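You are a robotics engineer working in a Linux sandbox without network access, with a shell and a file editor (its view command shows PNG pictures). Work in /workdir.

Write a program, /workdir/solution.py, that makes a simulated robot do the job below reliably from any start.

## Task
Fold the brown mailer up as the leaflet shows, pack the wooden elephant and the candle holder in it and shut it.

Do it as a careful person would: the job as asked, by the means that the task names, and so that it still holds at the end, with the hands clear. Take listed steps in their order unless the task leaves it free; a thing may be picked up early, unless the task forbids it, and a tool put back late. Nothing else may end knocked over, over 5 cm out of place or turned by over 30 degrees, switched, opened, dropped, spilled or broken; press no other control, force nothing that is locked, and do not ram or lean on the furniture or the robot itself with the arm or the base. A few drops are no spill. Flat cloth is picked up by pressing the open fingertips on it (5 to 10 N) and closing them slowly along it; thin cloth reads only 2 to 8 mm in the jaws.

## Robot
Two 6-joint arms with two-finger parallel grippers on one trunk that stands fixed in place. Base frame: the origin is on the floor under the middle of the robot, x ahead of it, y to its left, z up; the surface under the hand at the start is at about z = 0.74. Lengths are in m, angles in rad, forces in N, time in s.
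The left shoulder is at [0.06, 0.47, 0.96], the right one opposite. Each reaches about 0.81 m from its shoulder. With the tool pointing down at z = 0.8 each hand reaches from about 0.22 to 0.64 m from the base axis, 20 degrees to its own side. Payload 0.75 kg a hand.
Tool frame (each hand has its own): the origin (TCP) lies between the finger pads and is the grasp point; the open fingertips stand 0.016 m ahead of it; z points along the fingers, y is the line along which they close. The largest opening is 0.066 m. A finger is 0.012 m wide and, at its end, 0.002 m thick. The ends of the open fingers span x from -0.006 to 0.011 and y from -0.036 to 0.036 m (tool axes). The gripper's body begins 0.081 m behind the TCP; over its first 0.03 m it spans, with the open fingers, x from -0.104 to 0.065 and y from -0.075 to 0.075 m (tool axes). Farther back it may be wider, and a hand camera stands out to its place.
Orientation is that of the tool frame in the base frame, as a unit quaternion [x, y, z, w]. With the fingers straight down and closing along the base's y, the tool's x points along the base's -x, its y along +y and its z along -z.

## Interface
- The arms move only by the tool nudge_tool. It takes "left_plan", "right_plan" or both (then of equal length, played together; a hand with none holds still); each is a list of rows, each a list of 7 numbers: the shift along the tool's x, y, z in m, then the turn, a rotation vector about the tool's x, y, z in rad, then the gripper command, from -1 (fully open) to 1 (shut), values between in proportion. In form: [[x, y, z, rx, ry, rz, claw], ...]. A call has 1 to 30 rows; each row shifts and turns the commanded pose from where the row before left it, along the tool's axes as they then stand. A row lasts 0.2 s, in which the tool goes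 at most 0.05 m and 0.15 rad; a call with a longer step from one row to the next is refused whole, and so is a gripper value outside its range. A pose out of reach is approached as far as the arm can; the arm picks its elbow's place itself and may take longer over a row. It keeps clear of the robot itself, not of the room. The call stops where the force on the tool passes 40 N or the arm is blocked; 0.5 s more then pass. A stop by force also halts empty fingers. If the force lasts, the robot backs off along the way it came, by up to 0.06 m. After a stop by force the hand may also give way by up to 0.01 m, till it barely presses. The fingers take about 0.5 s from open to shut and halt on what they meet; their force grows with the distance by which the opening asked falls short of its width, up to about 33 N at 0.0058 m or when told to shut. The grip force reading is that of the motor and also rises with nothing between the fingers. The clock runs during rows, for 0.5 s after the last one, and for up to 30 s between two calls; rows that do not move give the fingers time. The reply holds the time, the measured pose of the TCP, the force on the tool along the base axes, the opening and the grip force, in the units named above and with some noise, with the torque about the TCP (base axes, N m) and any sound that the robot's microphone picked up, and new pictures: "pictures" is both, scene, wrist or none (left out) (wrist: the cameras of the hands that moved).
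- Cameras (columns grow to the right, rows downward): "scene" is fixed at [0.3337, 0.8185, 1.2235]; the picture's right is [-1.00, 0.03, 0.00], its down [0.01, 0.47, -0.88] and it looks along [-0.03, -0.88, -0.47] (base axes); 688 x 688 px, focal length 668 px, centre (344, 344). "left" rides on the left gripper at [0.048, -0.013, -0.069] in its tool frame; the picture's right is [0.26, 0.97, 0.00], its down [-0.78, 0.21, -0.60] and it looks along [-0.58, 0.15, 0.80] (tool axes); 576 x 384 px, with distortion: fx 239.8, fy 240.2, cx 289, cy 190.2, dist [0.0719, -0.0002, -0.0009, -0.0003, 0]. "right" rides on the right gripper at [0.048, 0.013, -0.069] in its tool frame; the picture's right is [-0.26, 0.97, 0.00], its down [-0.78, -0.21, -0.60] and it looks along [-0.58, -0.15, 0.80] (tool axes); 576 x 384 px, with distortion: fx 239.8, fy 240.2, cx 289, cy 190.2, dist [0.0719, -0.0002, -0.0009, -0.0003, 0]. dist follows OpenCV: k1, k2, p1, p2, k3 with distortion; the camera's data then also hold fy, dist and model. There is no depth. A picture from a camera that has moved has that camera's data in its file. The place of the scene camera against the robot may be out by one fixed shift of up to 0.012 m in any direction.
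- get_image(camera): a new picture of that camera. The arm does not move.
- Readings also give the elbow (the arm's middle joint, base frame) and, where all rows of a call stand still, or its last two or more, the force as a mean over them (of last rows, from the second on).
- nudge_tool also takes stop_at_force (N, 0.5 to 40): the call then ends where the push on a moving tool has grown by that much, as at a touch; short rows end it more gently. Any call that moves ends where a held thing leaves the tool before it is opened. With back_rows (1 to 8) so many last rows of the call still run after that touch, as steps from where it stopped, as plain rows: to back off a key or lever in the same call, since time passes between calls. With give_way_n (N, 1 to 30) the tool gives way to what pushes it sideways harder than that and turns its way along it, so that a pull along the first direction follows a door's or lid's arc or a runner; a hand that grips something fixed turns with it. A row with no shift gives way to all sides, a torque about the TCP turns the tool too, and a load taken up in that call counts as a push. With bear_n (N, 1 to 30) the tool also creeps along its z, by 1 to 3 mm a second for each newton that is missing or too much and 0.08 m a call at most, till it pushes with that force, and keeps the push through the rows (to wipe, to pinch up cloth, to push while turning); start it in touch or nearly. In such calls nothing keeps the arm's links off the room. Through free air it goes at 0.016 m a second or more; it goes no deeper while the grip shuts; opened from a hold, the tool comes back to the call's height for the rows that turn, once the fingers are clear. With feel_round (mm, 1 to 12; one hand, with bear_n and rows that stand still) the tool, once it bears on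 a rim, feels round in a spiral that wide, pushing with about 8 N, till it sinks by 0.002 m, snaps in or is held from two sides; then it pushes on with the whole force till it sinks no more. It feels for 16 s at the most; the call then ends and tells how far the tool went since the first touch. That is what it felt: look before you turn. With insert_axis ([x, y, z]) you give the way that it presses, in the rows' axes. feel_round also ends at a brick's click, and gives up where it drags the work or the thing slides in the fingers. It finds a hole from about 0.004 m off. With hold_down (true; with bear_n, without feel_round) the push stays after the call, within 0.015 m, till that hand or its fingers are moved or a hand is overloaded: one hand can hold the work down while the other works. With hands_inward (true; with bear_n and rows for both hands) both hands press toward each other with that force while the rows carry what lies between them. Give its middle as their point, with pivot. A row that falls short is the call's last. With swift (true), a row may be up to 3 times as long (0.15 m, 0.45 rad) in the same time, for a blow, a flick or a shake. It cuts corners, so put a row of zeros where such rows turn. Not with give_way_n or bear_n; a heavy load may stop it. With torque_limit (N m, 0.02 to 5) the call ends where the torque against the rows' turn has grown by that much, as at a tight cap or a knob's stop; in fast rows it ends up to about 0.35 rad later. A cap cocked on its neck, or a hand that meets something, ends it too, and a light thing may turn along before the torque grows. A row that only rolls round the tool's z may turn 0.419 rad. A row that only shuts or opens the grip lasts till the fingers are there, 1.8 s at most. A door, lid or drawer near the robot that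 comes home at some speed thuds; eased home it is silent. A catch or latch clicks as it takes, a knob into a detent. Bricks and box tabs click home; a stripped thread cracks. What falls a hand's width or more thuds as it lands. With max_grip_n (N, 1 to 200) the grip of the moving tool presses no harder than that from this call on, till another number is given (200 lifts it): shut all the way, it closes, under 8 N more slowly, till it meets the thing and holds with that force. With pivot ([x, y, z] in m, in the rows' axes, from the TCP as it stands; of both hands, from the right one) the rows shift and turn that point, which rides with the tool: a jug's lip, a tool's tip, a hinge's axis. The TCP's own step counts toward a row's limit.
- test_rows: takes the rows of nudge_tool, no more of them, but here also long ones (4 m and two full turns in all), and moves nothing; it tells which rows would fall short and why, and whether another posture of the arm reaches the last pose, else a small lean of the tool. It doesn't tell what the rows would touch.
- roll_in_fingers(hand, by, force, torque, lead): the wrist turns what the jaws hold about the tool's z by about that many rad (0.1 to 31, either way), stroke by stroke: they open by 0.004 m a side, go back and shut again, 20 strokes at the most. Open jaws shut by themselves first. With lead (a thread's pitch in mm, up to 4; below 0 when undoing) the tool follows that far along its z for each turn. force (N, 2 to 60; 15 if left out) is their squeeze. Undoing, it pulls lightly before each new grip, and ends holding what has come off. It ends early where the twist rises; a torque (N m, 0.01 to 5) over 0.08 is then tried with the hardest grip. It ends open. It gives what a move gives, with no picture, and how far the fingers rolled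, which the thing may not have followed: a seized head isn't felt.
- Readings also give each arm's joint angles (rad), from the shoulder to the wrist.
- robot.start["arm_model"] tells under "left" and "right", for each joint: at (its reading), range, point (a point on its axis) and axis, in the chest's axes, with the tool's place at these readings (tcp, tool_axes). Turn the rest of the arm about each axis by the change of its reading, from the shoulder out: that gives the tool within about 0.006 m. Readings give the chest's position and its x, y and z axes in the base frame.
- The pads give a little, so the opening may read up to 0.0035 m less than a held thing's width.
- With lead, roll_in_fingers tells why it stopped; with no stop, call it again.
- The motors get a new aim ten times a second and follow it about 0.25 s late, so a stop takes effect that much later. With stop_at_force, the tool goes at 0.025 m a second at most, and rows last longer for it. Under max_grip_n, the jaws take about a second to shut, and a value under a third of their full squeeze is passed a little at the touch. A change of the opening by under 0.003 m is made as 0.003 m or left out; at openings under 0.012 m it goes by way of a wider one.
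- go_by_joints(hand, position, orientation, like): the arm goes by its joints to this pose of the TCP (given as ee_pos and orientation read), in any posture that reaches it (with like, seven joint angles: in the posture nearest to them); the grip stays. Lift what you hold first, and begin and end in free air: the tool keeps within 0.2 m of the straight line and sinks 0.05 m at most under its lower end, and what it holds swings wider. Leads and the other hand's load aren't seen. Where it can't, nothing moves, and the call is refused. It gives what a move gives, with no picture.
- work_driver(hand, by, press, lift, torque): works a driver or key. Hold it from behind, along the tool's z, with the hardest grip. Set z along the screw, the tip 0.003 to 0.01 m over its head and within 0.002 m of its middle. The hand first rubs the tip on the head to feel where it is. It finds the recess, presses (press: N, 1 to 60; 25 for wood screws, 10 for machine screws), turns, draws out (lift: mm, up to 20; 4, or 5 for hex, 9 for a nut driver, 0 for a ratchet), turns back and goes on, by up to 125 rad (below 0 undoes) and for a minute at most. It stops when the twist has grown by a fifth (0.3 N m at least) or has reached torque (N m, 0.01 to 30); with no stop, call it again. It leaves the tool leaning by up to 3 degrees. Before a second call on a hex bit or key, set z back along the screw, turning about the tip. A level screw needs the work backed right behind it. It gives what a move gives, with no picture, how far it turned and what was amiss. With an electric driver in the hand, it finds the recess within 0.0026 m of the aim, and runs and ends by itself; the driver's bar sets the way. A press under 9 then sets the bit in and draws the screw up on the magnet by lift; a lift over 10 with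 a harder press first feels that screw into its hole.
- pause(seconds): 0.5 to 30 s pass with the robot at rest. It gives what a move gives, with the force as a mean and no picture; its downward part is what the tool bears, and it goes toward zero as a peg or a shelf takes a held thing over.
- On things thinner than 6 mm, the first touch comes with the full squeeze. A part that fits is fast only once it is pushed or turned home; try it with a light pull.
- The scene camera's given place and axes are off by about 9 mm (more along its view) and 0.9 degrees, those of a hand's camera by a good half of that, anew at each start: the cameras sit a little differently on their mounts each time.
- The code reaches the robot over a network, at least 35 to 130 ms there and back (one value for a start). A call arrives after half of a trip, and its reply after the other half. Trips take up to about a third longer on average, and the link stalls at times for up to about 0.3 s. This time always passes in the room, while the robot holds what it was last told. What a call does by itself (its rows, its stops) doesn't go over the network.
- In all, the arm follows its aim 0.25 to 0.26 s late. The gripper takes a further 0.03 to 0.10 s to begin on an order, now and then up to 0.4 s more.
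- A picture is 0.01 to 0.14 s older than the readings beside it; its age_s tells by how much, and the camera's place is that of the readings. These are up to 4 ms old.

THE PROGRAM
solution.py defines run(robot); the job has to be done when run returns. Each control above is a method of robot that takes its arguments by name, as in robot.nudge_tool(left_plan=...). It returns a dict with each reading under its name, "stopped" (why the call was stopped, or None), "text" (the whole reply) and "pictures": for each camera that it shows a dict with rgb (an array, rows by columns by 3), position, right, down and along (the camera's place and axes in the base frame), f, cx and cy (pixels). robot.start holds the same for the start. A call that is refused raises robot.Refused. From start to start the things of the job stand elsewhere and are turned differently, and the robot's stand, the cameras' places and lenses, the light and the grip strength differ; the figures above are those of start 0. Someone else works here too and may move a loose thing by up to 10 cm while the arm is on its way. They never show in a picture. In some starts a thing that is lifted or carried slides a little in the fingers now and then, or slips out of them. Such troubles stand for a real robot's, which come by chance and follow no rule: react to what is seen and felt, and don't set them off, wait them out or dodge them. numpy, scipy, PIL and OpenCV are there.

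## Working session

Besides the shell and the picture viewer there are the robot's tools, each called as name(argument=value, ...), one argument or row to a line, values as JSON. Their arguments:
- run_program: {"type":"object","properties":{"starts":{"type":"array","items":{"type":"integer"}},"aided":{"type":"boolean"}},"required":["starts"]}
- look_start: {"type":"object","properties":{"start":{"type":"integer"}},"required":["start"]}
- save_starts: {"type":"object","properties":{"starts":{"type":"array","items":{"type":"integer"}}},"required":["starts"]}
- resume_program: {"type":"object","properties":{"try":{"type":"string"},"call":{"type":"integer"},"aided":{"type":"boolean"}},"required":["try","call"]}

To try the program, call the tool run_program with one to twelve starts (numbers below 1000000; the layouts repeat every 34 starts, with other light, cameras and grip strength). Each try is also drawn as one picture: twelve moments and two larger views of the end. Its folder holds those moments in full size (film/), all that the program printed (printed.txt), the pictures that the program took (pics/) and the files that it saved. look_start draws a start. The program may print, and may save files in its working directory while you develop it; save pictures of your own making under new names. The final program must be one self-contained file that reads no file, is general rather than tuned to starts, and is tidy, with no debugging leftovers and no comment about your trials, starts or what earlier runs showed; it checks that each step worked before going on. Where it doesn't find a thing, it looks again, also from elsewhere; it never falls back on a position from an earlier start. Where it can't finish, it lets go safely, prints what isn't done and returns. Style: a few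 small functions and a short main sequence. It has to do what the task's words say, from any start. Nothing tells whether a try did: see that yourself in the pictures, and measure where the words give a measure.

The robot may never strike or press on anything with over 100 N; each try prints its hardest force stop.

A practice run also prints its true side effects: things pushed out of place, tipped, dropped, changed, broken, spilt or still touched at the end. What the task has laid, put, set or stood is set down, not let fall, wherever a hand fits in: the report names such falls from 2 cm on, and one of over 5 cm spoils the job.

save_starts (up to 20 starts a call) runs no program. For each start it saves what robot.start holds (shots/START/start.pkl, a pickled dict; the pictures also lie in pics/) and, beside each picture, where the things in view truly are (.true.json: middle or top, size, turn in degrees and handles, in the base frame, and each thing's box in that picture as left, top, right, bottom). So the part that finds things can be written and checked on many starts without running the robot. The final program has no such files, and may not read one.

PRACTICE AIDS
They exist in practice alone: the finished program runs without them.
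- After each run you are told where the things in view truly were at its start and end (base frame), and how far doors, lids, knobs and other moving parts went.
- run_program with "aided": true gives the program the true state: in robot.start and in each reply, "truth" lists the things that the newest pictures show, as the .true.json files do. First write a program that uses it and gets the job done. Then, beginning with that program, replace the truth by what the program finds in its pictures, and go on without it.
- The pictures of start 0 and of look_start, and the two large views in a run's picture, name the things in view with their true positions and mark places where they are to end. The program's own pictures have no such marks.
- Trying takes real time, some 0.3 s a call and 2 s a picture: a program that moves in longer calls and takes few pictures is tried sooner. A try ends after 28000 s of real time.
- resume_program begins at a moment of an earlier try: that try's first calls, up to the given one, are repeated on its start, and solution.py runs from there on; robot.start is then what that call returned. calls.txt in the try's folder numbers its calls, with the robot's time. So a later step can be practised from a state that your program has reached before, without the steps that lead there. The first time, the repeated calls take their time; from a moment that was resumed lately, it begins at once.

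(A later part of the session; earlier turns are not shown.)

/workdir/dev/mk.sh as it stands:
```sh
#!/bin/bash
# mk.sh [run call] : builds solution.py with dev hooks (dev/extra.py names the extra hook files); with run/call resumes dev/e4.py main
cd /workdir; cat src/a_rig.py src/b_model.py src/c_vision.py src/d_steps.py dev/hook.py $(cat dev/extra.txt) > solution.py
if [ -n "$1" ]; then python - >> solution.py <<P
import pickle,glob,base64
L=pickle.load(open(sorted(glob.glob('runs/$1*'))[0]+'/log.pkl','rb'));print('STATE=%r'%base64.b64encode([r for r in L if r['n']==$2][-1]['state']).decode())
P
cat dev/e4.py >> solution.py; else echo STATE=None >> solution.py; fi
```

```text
truly, parts that move: brown mailer right outer wall turns from 90 (shut) to 0 (open) degrees: -0 at the start, -0 to 90.4 on the way, 89.6 at the end; brown mailer right wall top turns from 90 (shut) to 0 (open) degrees: 0 at the start, -0.3 to 99.2 on the way, 87.4 at the end; brown mailer right back ear turns from 90 (shut) to 0 (open) degrees: 0 at the start, -50.4 to 172 on the way, 89.5 at the end; brown mailer right inner wall turns from 90 (shut) to 0 (open) degrees: 0 at the start, 0 to 110 on the way, 91.9 at the end; brown mailer right front ear turns from 90 (shut) to 0 (open) degrees: -0 at the start, -0 to 155.3 on the way, 89.5 at the end; brown mailer back wall turns from 90 (shut) to 0 (open) degrees: -0 at the start, -0 to 154.7 on the way, 90.9 at the end; brown mailer left back ear turns from 90 (shut) to 0 (open) degrees: 0 at the start, -50.4 to 165.5 on the way, 89.5 at the end; brown mailer left outer wall turns from 90 (shut) to 0 (open) degrees: -0 at the start, -0 to 90.4 on the way, 89.6 at the end
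The mailer is folded, packed and shut.

start 153: the program ran to its end; ended at 1359 s after 781 calls; force stops 0; side effects: none; picture: runs/099_start153/film.png
truly, at the start (base frame, m): brown mailer middle [0.295, -0.094, 0.741], turned -65.0 degrees; wooden elephant middle [0.29, 0.241, 0.748], turned 107.0 degrees; brown mailer inside top [0.299, -0.092, 0.743], turned -65.0 degrees; candle holder middle [0.289, -0.348, 0.75], turned -86.0 degrees; brown mailer left back ear middle [0.326, 0.048, 0.741], turned to 0.0 degrees (shut 90.0, open 0.0); brown mailer left lid wing middle [0.413, 0.076, 0.741], turned to 0.0 degrees (shut 90.0, open 0.0); brown mailer right inner wall middle [0.375, -0.267, 0.741], turned to 0.0 degrees (shut 90.0, open 0.0); brown mailer right wall top middle [0.361, -0.237, 0.741], turned to 0.0 degrees (shut 90.0, open 0.0); brown mailer left outer wall middle [0.243, 0.019, 0.741], turned to -0.0 degrees (shut 90.0, open 0.0); brown mailer left wall top middle [0.229, 0.049, 0.741], turned to 0.0 degrees (shut 90.0, open 0.0); brown mailer left inner wall middle [0.215, 0.079, 0.741], turned to 0.0 degrees (shut 90.0, open 0.0); brown mailer back wall middle [0.376, -0.056, 0.741], turned to -0.0 degrees (shut 90.0, open 0.0); brown mailer lid middle [0.456, -0.019, 0.741], turned to -0.0 degrees (shut 90.0, open 0.0); brown mailer right outer wall middle [0.347, -0.206, 0.741], turned to -0.0 degrees (shut 90.0, open 0.0); brown mailer right back ear middle [0.424, -0.162, 0.741], turned to 0.0 degrees (shut 90.0, open 0.0); brown mailer right front ear middle [0.264, -0.236, 0.741], turned to -0.0 degrees (shut 90.0, open 0.0)
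truly, at the end (base frame, m): brown mailer middle [0.361, -0.013, 0.741], turned -90.0 degrees; brown mailer right wall top middle [0.361, -0.103, 0.803], turned to 87.0 degrees (shut 90.0, open 0.0); brown mailer left wall top middle [0.361, 0.078, 0.803], turned to 87.6 degrees (shut 90.0, open 0.0); brown mailer right outer wall middle [0.361, -0.106, 0.772], turned to 89.6 degrees (shut 90.0, open 0.0); brown mailer right inner wall middle [0.361, -0.099, 0.773], turned to 92.3 degrees (shut 90.0, open 0.0); brown mailer left lid wing middle [0.361, 0.068, 0.778], turned to 94.4 degrees (shut 90.0, open 0.0); brown mailer left outer wall middle [0.361, 0.081, 0.772], turned to 89.6 degrees (shut 90.0, open 0.0); brown mailer left inner wall middle [0.361, 0.074, 0.773], turned to 91.7 degrees (shut 90.0, open 0.0); brown mailer lid middle [0.362, -0.013, 0.8], turned to 91.4 degrees (shut 90.0, open 0.0); brown mailer back wall middle [0.419, -0.013, 0.772], turned to 91.0 degrees (shut 90.0, open 0.0); brown mailer front wall middle [0.302, -0.013, 0.772], turned to 89.4 degrees (shut 90.0, open 0.0)
truly, parts that move: brown mailer left back ear turns from 90 (shut) to 0 (open) degrees: 0 at the start, -45.9 to 169.1 on the way, 89.5 at the end; brown mailer left lid wing turns from 90 (shut) to 0 (open) degrees: 0 at the start, -21.8 to 160.7 on the way, 94.4 at the end; brown mailer right inner wall turns from 90 (shut) to 0 (open) degrees: 0 at the start, 0 to 110.1 on the way, 92.3 at the end; brown mailer right wall top turns from 90 (shut) to 0 (open) degrees: 0 at the start, -0.2 to 99.1 on the way, 87 at the end; brown mailer left outer wall turns from 90 (shut) to 0 (open) degrees: -0 at the start, -0 to 90.5 on the way, 89.6 at the end; brown mailer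 left wall top turns from 90 (shut) to 0 (open) degrees: 0 at the start, -0.1 to 99 on the way, 87.6 at the end; brown mailer left inner wall turns from 90 (shut) to 0 (open) degrees: 0 at the start, 0 to 110.1 on the way, 91.7 at the end; brown mailer back wall turns from 90 (shut) to 0 (open) degrees: -0 at the start, -0 to 153.4 on the way, 91 at the end
The mailer is folded, packed and shut.

start 156: the program ran to its end; ended at 1401 s after 826 calls; force stops 0; side effects: none; picture: runs/099_start156/film.png
truly, at the start (base frame, m): brown mailer middle [0.318, -0.1, 0.741], turned -111.0 degrees; wooden elephant middle [0.352, 0.316, 0.748], turned 164.0 degrees; brown mailer inside top [0.321, -0.101, 0.743], turned -111.0 degrees; candle holder middle [0.377, -0.335, 0.75], turned -93.0 degrees; brown mailer left wall top middle [0.373, 0.048, 0.741], turned to 0.0 degrees (shut 90.0, open 0.0); brown mailer left outer wall middle [0.361, 0.016, 0.741], turned to -0.0 degrees (shut 90.0, open 0.0); brown mailer left inner wall middle [0.385, 0.079, 0.741], turned to 0.0 degrees (shut 90.0, open 0.0); brown mailer left front ear middle [0.276, 0.04, 0.741], turned to -0.0 degrees (shut 90.0, open 0.0); brown mailer left back ear middle [0.441, -0.022, 0.741], turned to 0.0 degrees (shut 90.0, open 0.0); brown mailer right back ear middle [0.359, -0.24, 0.741], turned to 0.0 degrees (shut 90.0, open 0.0); brown mailer right outer wall middle [0.274, -0.216, 0.741], turned to -0.0 degrees (shut 90.0, open 0.0); brown mailer right wall top middle [0.262, -0.248, 0.741], turned to 0.0 degrees (shut 90.0, open 0.0); brown mailer right inner wall middle [0.25, -0.279, 0.741], turned to 0.0 degrees (shut 90.0, open 0.0); brown mailer front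 wall middle [0.234, -0.068, 0.741], turned to 0.0 degrees (shut 90.0, open 0.0); brown mailer right lid wing middle [0.448, -0.261, 0.741], turned to 0.0 degrees (shut 90.0, open 0.0); brown mailer back wall middle [0.401, -0.132, 0.741], turned to -0.0 degrees (shut 90.0, open 0.0)
truly, at the end (base frame, m): brown mailer middle [0.354, -0.014, 0.741], turned -91.0 degrees; brown mailer right wall top middle [0.353, -0.104, 0.803], turned to 88.4 degrees (shut 90.0, open 0.0); brown mailer left wall top middle [0.356, 0.076, 0.803], turned to 87.8 degrees (shut 90.0, open 0.0); brown mailer right outer wall middle [0.353, -0.108, 0.772], turned to 89.5 degrees (shut 90.0, open 0.0); brown mailer right inner wall middle [0.353, -0.1, 0.773], turned to 90.9 degrees (shut 90.0, open 0.0); brown mailer lid middle [0.355, -0.014, 0.8], turned to 91.5 degrees (shut 90.0, open 0.0); brown mailer left lid wing middle [0.356, 0.067, 0.778], turned to 92.2 degrees (shut 90.0, open 0.0); brown mailer left outer wall middle [0.356, 0.079, 0.772], turned to 89.5 degrees (shut 90.0, open 0.0); brown mailer left inner wall middle [0.356, 0.072, 0.773], turned to 91.5 degrees (shut 90.0, open 0.0); brown mailer back wall middle [0.413, -0.015, 0.772], turned to 90.9 degrees (shut 90.0, open 0.0); brown mailer front wall middle [0.295, -0.013, 0.772], turned to 89.4 degrees (shut 90.0, open 0.0); brown mailer tuck flap middle [0.298, -0.013, 0.771], turned to 88.1 degrees (shut 90.0, open 0.0)
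truly, parts that move: brown mailer left wall top turns from 90 (shut) to 0 (open) degrees: 0 at the start, -0.1 to 99.1 on the way, 87.8 at the end; brown mailer left outer wall turns from 90 (shut) to 0 (open) degrees: -0 at the start, -0 to 90.4 on the way, 89.5 at the end; brown mailer left inner wall turns from 90 (shut) to 0 (open) degrees: 0 at the start, 0 to 107.2 on the way, 91.5 at the end; brown mailer left front ear turns from 90 (shut) to 0 (open) degrees: -0 at the start, -0 to 153.9 on the way, 89.5 at the end; brown mailer left back ear turns from 90 (shut) to 0 (open) degrees: 0 at the start, -45.1 to 166.1 on the way, 89.5 at the end; brown mailer right back ear turns from 90 (shut) to 0 (open) degrees: 0 at the start, -45.1 to 171.8 on the way, 89.5 at the end; brown mailer right outer wall turns from 90 (shut) to 0 (open) degrees: -0 at the start, -0 to 90.5 on the way, 89.5 at the end; brown mailer right wall top turns from 90 (shut) to 0 (open) degrees: 0 at the start, -0.3 to 99.2 on the way, 88.4 at the end
set the wooden elephant aside: the wooden elephant is not in the fingers
The mailer is folded, packed and shut.

start 159: the program ran to its end; ended at 1389 s after 777 calls; force stops 0; side effects: none; picture: runs/099_start159/film.png
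truly, at the start (base frame, m): brown mailer middle [0.252, 0.005, 0.741], turned -78.0 degrees; wooden elephant middle [0.316, 0.352, 0.748], turned 28.0 degrees; brown mailer inside top [0.256, 0.006, 0.743], turned -78.0 degrees; candle holder middle [0.31, -0.289, 0.75], turned -109.0 degrees; brown mailer left lid wing middle [0.404, 0.145, 0.741], turned to 0.0 degrees (shut 90.0, open 0.0); brown mailer left back ear middle [0.314, 0.137, 0.741], turned to 0.0 degrees (shut 90.0, open 0.0); brown mailer lid middle [0.426, 0.043, 0.741], turned to -0.0 degrees (shut 90.0, open 0.0); brown mailer left wall top middle [0.219, 0.159, 0.741], turned to 0.0 degrees (shut 90.0, open 0.0); brown mailer left outer wall middle [0.226, 0.126, 0.741], turned to -0.0 degrees (shut 90.0, open 0.0); brown mailer left inner wall middle [0.211, 0.192, 0.741], turned to 0.0 degrees (shut 90.0, open 0.0); brown mailer back wall middle [0.34, 0.024, 0.741], turned to -0.0 degrees (shut 90.0, open 0.0); brown mailer right outer wall middle [0.279, -0.116, 0.741], turned to -0.0 degrees (shut 90.0, open 0.0); brown mailer tuck flap middle [0.508, 0.061, 0.741], turned to -0.0 degrees (shut 90.0, open 0.0); brown mailer right wall top middle [0.286, -0.149, 0.741], turned to 0.0 degrees (shut 90.0, open 0.0); brown mailer right back ear middle [0.363, -0.089, 0.741], turned to 0.0 degrees (shut 90.0, open 0.0); brown mailer right front ear middle [0.191, -0.127, 0.741], turned to -0.0 degrees (shut 90.0, open 0.0)
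truly, at the end (base frame, m): brown mailer middle [0.352, -0.01, 0.741], turned -90.0 degrees; brown mailer right wall top middle [0.351, -0.1, 0.803], turned to 87.6 degrees (shut 90.0, open 0.0); brown mailer left wall top middle [0.352, 0.08, 0.803], turned to 87.5 degrees (shut 90.0, open 0.0); brown mailer right outer wall middle [0.351, -0.104, 0.772], turned to 89.6 degrees (shut 90.0, open 0.0); brown mailer right inner wall middle [0.351, -0.097, 0.773], turned to 91.8 degrees (shut 90.0, open 0.0); brown mailer left lid wing middle [0.353, 0.071, 0.778], turned to 92.6 degrees (shut 90.0, open 0.0); brown mailer left outer wall middle [0.352, 0.083, 0.772], turned to 89.6 degrees (shut 90.0, open 0.0); brown mailer left inner wall middle [0.352, 0.076, 0.773], turned to 91.9 degrees (shut 90.0, open 0.0); brown mailer lid middle [0.352, -0.01, 0.8], turned to 91.5 degrees (shut 90.0, open 0.0); brown mailer back wall middle [0.41, -0.01, 0.772], turned to 90.8 degrees (shut 90.0, open 0.0); brown mailer front wall middle [0.292, -0.01, 0.772], turned to 89.4 degrees (shut 90.0, open 0.0); mailer leaflet middle [0.686, 0.081, 0.873], turned -97.0 degrees
truly, parts that move: brown mailer left lid wing turns from 90 (shut) to 0 (open) degrees: 0 at the start, -19.5 to 157.8 on the way, 92.6 at the end; brown mailer left back ear turns from 90 (shut) to 0 (open) degrees: 0 at the start, -56.7 to 165.2 on the way, 89.5 at the end; brown mailer lid turns from 90 (shut) to 0 (open) degrees: -0 at the start, -2.5 to 91.5 on the way, 91.5 at the end; brown mailer left wall top turns from 90 (shut) to 0 (open) degrees: 0 at the start, -0.1 to 99 on the way, 87.5 at the end; brown mailer left outer wall turns from 90 (shut) to 0 (open) degrees: -0 at the start, -0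 to 90.4 on the way, 89.6 at the end; brown mailer left inner wall turns from 90 (shut) to 0 (open) degrees: 0 at the start, 0 to 111.6 on the way, 91.9 at the end; brown mailer back wall turns from 90 (shut) to 0 (open) degrees: -0 at the start, -0 to 156.6 on the way, 90.8 at the end; brown mailer right outer wall turns from 90 (shut) to 0 (open) degrees: -0 at the start, -0 to 90.4 on the way, 89.6 at the end
The mailer is folded, packed and shut.

start 162: the program ran to its end; ended at 1340 s after 800 calls; force stops 0; side effects: none; picture: runs/099_start162/film.png
truly, at the start (base frame, m): brown mailer middle [0.315, 0.005, 0.741], turned -109.0 degrees; wooden elephant middle [0.349, 0.396, 0.748], turned -98.0 degrees; brown mailer inside top [0.319, 0.004, 0.743], turned -109.0 degrees; candle holder middle [0.384, -0.21, 0.75], turned -93.0 degrees; brown mailer right back ear middle [0.362, -0.133, 0.741], turned to 0.0 degrees (shut 90.0, open 0.0); brown mailer right outer wall middle [0.275, -0.112, 0.741], turned to -0.0 degrees (shut 90.0, open 0.0); brown mailer right wall top middle [0.265, -0.144, 0.741], turned to 0.0 degrees (shut 90.0, open 0.0); brown mailer back wall middle [0.4, -0.024, 0.741], turned to -0.0 degrees (shut 90.0, open 0.0); brown mailer right inner wall middle [0.254, -0.176, 0.741], turned to 0.0 degrees (shut 90.0, open 0.0); brown mailer left inner wall middle [0.376, 0.186, 0.741], turned to 0.0 degrees (shut 90.0, open 0.0); brown mailer right lid wing middle [0.451, -0.151, 0.741], turned to 0.0 degrees (shut 90.0, open 0.0); brown mailer right front ear middle [0.194, -0.077, 0.741], turned to -0.0 degrees (shut 90.0, open 0.0); brown mailer left wall top middle [0.366, 0.155, 0.741], turned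 to 0.0 degrees (shut 90.0, open 0.0); brown mailer lid middle [0.483, -0.052, 0.741], turned to -0.0 degrees (shut 90.0, open 0.0); brown mailer front wall middle [0.231, 0.034, 0.741], turned to 0.0 degrees (shut 90.0, open 0.0); brown mailer left outer wall middle [0.355, 0.123, 0.741], turned to -0.0 degrees (shut 90.0, open 0.0)
truly, at the end (base frame, m): brown mailer middle [0.363, -0.013, 0.741], turned -91.0 degrees; brown mailer right wall top middle [0.362, -0.103, 0.803], turned to 87.4 degrees (shut 90.0, open 0.0); brown mailer left wall top middle [0.363, 0.077, 0.803], turned to 87.4 degrees (shut 90.0, open 0.0); brown mailer right inner wall middle [0.362, -0.1, 0.773], turned to 91.9 degrees (shut 90.0, open 0.0); brown mailer left lid wing middle [0.364, 0.068, 0.778], turned to 91.8 degrees (shut 90.0, open 0.0); brown mailer left outer wall middle [0.363, 0.08, 0.772], turned to 89.6 degrees (shut 90.0, open 0.0); brown mailer lid middle [0.363, -0.013, 0.8], turned to 91.5 degrees (shut 90.0, open 0.0); brown mailer left inner wall middle [0.363, 0.073, 0.773], turned to 92.0 degrees (shut 90.0, open 0.0); brown mailer back wall middle [0.421, -0.014, 0.772], turned to 90.8 degrees (shut 90.0, open 0.0); brown mailer front wall middle [0.303, -0.013, 0.772], turned to 89.3 degrees (shut 90.0, open 0.0)
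truly, parts that move: brown mailer right back ear turns from 90 (shut) to 0 (open) degrees: 0 at the start, -57.1 to 172 on the way, 89.5 at the end; brown mailer right outer wall turns from 90 (shut) to 0 (open) degrees: -0 at the start, -0 to 90.4 on the way, 89.6 at the end; brown mailer right wall top turns from 90 (shut) to 0 (open) degrees: 0 at the start, -0.3 to 98.8 on the way, 87.4 at the end; brown mailer back wall turns from 90 (shut) to 0 (open) degrees: -0 at the start, -0 to 156.6 on the way, 90.8 at the end; brown mailer right inner wall turns from 90 (shut) to 0 (open) degrees: 0 at the start, 0 to 110.7 on the way, 91.9 at the end; brown mailer left inner wall turns from 90 (shut) to 0 (open) degrees: 0 at the start, 0 to 110.7 on the way, 92 at the end; brown mailer right lid wing turns from 90 (shut) to 0 (open) degrees: 0 at the start, -0.7 to 158.4 on the way, 92.8 at the end; brown mailer right front ear turns from 90 (shut) to 0 (open) degrees: -0 at the start, -0 to 154.8 on the way, 89.5 at the end
pack the wooden elephant: the wooden elephant is not in the fingers
The mailer is folded, packed and shut.

start 165: the program ran to its end; ended at 1362 s after 797 calls; force stops 0; side effects: none; picture: runs/099_start165/film.png
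truly, at the start (base frame, m): brown mailer middle [0.323, -0.083, 0.741], turned -52.0 degrees; wooden elephant middle [0.359, 0.281, 0.748], turned -96.0 degrees; brown mailer inside top [0.327, -0.08, 0.743], turned -52.0 degrees; candle holder middle [0.365, -0.317, 0.75], turned -106.0 degrees; brown mailer right inner wall middle [0.441, -0.233, 0.741], turned to 0.0 degrees (shut 90.0, open 0.0); brown mailer right wall top middle [0.42, -0.207, 0.741], turned to 0.0 degrees (shut 90.0, open 0.0); brown mailer right front ear middle [0.325, -0.228, 0.741], turned to -0.0 degrees (shut 90.0, open 0.0); brown mailer right outer wall middle [0.4, -0.18, 0.741], turned to -0.0 degrees (shut 90.0, open 0.0); brown mailer right back ear middle [0.464, -0.12, 0.741], turned to 0.0 degrees (shut 90.0, open 0.0); brown mailer left back ear middle [0.322, 0.063, 0.741], turned to 0.0 degrees (shut 90.0, open 0.0); brown mailer left wall top middle [0.226, 0.042, 0.741], turned to 0.0 degrees (shut 90.0, open 0.0); brown mailer left inner wall middle [0.206, 0.068, 0.741], turned to 0.0 degrees (shut 90.0, open 0.0); brown mailer left outer wall middle [0.247, 0.015, 0.741], turned to -0.0 degrees (shut 90.0, open 0.0); brown mailer front wall middle [0.253, -0.137, 0.741], turned to 0.0 degrees (shut 90.0, open 0.0); brown mailer left lid wing middle [0.4, 0.11, 0.741], turned to 0.0 degrees (shut 90.0, open 0.0); brown mailer left front ear middle [0.182, -0.045, 0.741], turned to -0.0 degrees (shut 90.0, open 0.0)
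truly, at the end (base frame, m): brown mailer middle [0.36, -0.008, 0.741], turned -91.0 degrees; brown mailer right wall top middle [0.359, -0.098, 0.803], turned to 87.5 degrees (shut 90.0, open 0.0); brown mailer left wall top middle [0.36, 0.083, 0.803], turned to 88.9 degrees (shut 90.0, open 0.0); brown mailer right outer wall middle [0.359, -0.101, 0.772], turned to 89.6 degrees (shut 90.0, open 0.0); brown mailer right inner wall middle [0.359, -0.094, 0.773], turned to 91.8 degrees (shut 90.0, open 0.0); brown mailer lid middle [0.36, -0.008, 0.8], turned to 91.1 degrees (shut 90.0, open 0.0); brown mailer left lid wing middle [0.361, 0.073, 0.778], turned to 93.6 degrees (shut 90.0, open 0.0); brown mailer left outer wall middle [0.36, 0.086, 0.772], turned to 89.5 degrees (shut 90.0, open 0.0); brown mailer left inner wall middle [0.36, 0.079, 0.773], turned to 90.5 degrees (shut 90.0, open 0.0); brown mailer back wall middle [0.418, -0.008, 0.772], turned to 91.2 degrees (shut 90.0, open 0.0); brown mailer front wall middle [0.3, -0.007, 0.772], turned to 89.2 degrees (shut 90.0, open 0.0); brown mailer tuck flap middle [0.303, -0.007, 0.771], turned to 88.4 degrees (shut 90.0, open 0.0)
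truly, parts that move: brown mailer right inner wall turns from 90 (shut) to 0 (open) degrees: 0 at the start, 0 to 110.3 on the way, 91.8 at the end; brown mailer right wall top turns from 90 (shut) to 0 (open) degrees: 0 at the start, -0.3 to 99.2 on the way, 87.5 at the end; brown mailer right front ear turns from 90 (shut) to 0 (open) degrees: -0 at the start, -0 to 153.3 on the way, 89.5 at the end; brown mailer right outer wall turns from 90 (shut) to 0 (open) degrees: -0 at the start, -0 to 90.4 on the way, 89.6 at the end; brown mailer right back ear turns from 90 (shut) to 0 (open) degrees: 0 at the start, -41.8 to 171.5 on the way, 89.5 at the end; brown mailer left back ear turns from 90 (shut) to 0 (open) degrees: 0 at the start, -41.8 to 171.4 on the way, 89.5 at the end; brown mailer left wall top turns from 90 (shut) to 0 (open) degrees: 0 at the start, -0.1 to 99 on the way, 88.9 at the end; brown mailer left inner wall turns from 90 (shut) to 0 (open) degrees: 0 at the start, 0 to 107.5 on the way, 90.5 at the end
The mailer is folded, packed and shut.

start 168: the program ran to its end; ended at 1381 s after 818 calls; force stops 0; side effects: none; picture: runs/099_start168/film.png
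truly, at the start (base frame, m): brown mailer middle [0.311, -0.021, 0.741], turned -106.0 degrees; wooden elephant middle [0.354, 0.294, 0.748], turned 11.0 degrees; brown mailer inside top [0.315, -0.022, 0.743], turned -106.0 degrees; candle holder middle [0.354, -0.293, 0.75], turned -60.0 degrees; brown mailer left inner wall middle [0.363, 0.163, 0.741], turned to 0.0 degrees (shut 90.0, open 0.0); brown mailer left wall top middle [0.354, 0.131, 0.741], turned to 0.0 degrees (shut 90.0, open 0.0); brown mailer left outer wall middle [0.344, 0.098, 0.741], turned to -0.0 degrees (shut 90.0, open 0.0); brown mailer left back ear middle [0.427, 0.067, 0.741], turned to 0.0 degrees (shut 90.0, open 0.0); brown mailer left front ear middle [0.257, 0.114, 0.741], turned to -0.0 degrees (shut 90.0, open 0.0); brown mailer left lid wing middle [0.511, 0.031, 0.741], turned to 0.0 degrees (shut 90.0, open 0.0); brown mailer right outer wall middle [0.277, -0.141, 0.741], turned to -0.0 degrees (shut 90.0, open 0.0); brown mailer right wall top middle [0.268, -0.173, 0.741], turned to 0.0 degrees (shut 90.0, open 0.0); brown mailer right back ear middle [0.364, -0.157, 0.741], turned to 0.0 degrees (shut 90.0, open 0.0); brown mailer right inner wall middle [0.259, -0.205, 0.741], turned to 0.0 degrees (shut 90.0, open 0.0); brown mailer back wall middle [0.397, -0.046, 0.741], turned to -0.0 degrees (shut 90.0, open 0.0); brown mailer front wall middle [0.225, 0.003, 0.741], turned to 0.0 degrees (shut 90.0, open 0.0)
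truly, at the end (base frame, m): brown mailer middle [0.362, -0.015, 0.741], turned -91.0 degrees; brown mailer right wall top middle [0.36, -0.105, 0.803], turned to 87.4 degrees (shut 90.0, open 0.0); brown mailer left wall top middle [0.363, 0.075, 0.803], turned to 87.2 degrees (shut 90.0, open 0.0); brown mailer right inner wall middle [0.36, -0.101, 0.773], turned to 91.9 degrees (shut 90.0, open 0.0); brown mailer lid middle [0.362, -0.015, 0.8], turned to 91.5 degrees (shut 90.0, open 0.0); brown mailer left lid wing middle [0.364, 0.066, 0.778], turned to 93.6 degrees (shut 90.0, open 0.0); brown mailer left outer wall middle [0.363, 0.079, 0.772], turned to 89.6 degrees (shut 90.0, open 0.0); brown mailer left inner wall middle [0.363, 0.071, 0.773], turned to 92.1 degrees (shut 90.0, open 0.0); brown mailer back wall middle [0.42, -0.016, 0.772], turned to 90.8 degrees (shut 90.0, open 0.0); brown mailer front wall middle [0.302, -0.014, 0.772], turned to 89.4 degrees (shut 90.0, open 0.0); brown mailer tuck flap middle [0.306, -0.014, 0.771], turned to 88.1 degrees (shut 90.0, open 0.0)
truly, parts that move: brown mailer left inner wall turns from 90 (shut) to 0 (open) degrees: 0 at the start, 0 to 110 on the way, 92.1 at the end; brown mailer left wall top turns from 90 (shut) to 0 (open) degrees: 0 at the start, -0.1 to 99.1 on the way, 87.2 at the end; brown mailer left outer wall turns from 90 (shut) to 0 (open) degrees: -0 at the start, -0 to 90.5 on the way, 89.6 at the end; brown mailer left back ear turns from 90 (shut) to 0 (open) degrees: 0 at the start, -45.6 to 171.3 on the way, 89.5 at the end; brown mailer left front ear turns from 90 (shut) to 0 (open) degrees: -0 at the start, -0 to 151.8 on the way, 89.5 at the end; brown mailer left lid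 wing turns from 90 (shut) to 0 (open) degrees: 0 at the start, -19.8 to 159.6 on the way, 93.6 at the end; brown mailer right outer wall turns from 90 (shut) to 0 (open) degrees: -0 at the start, -0 to 90.5 on the way, 89.6 at the end; brown mailer right wall top turns from 90 (shut) to 0 (open) degrees: 0 at the start, -0.3 to 99.1 on the way, 87.4 at the end
The mailer is folded, packed and shut.
```

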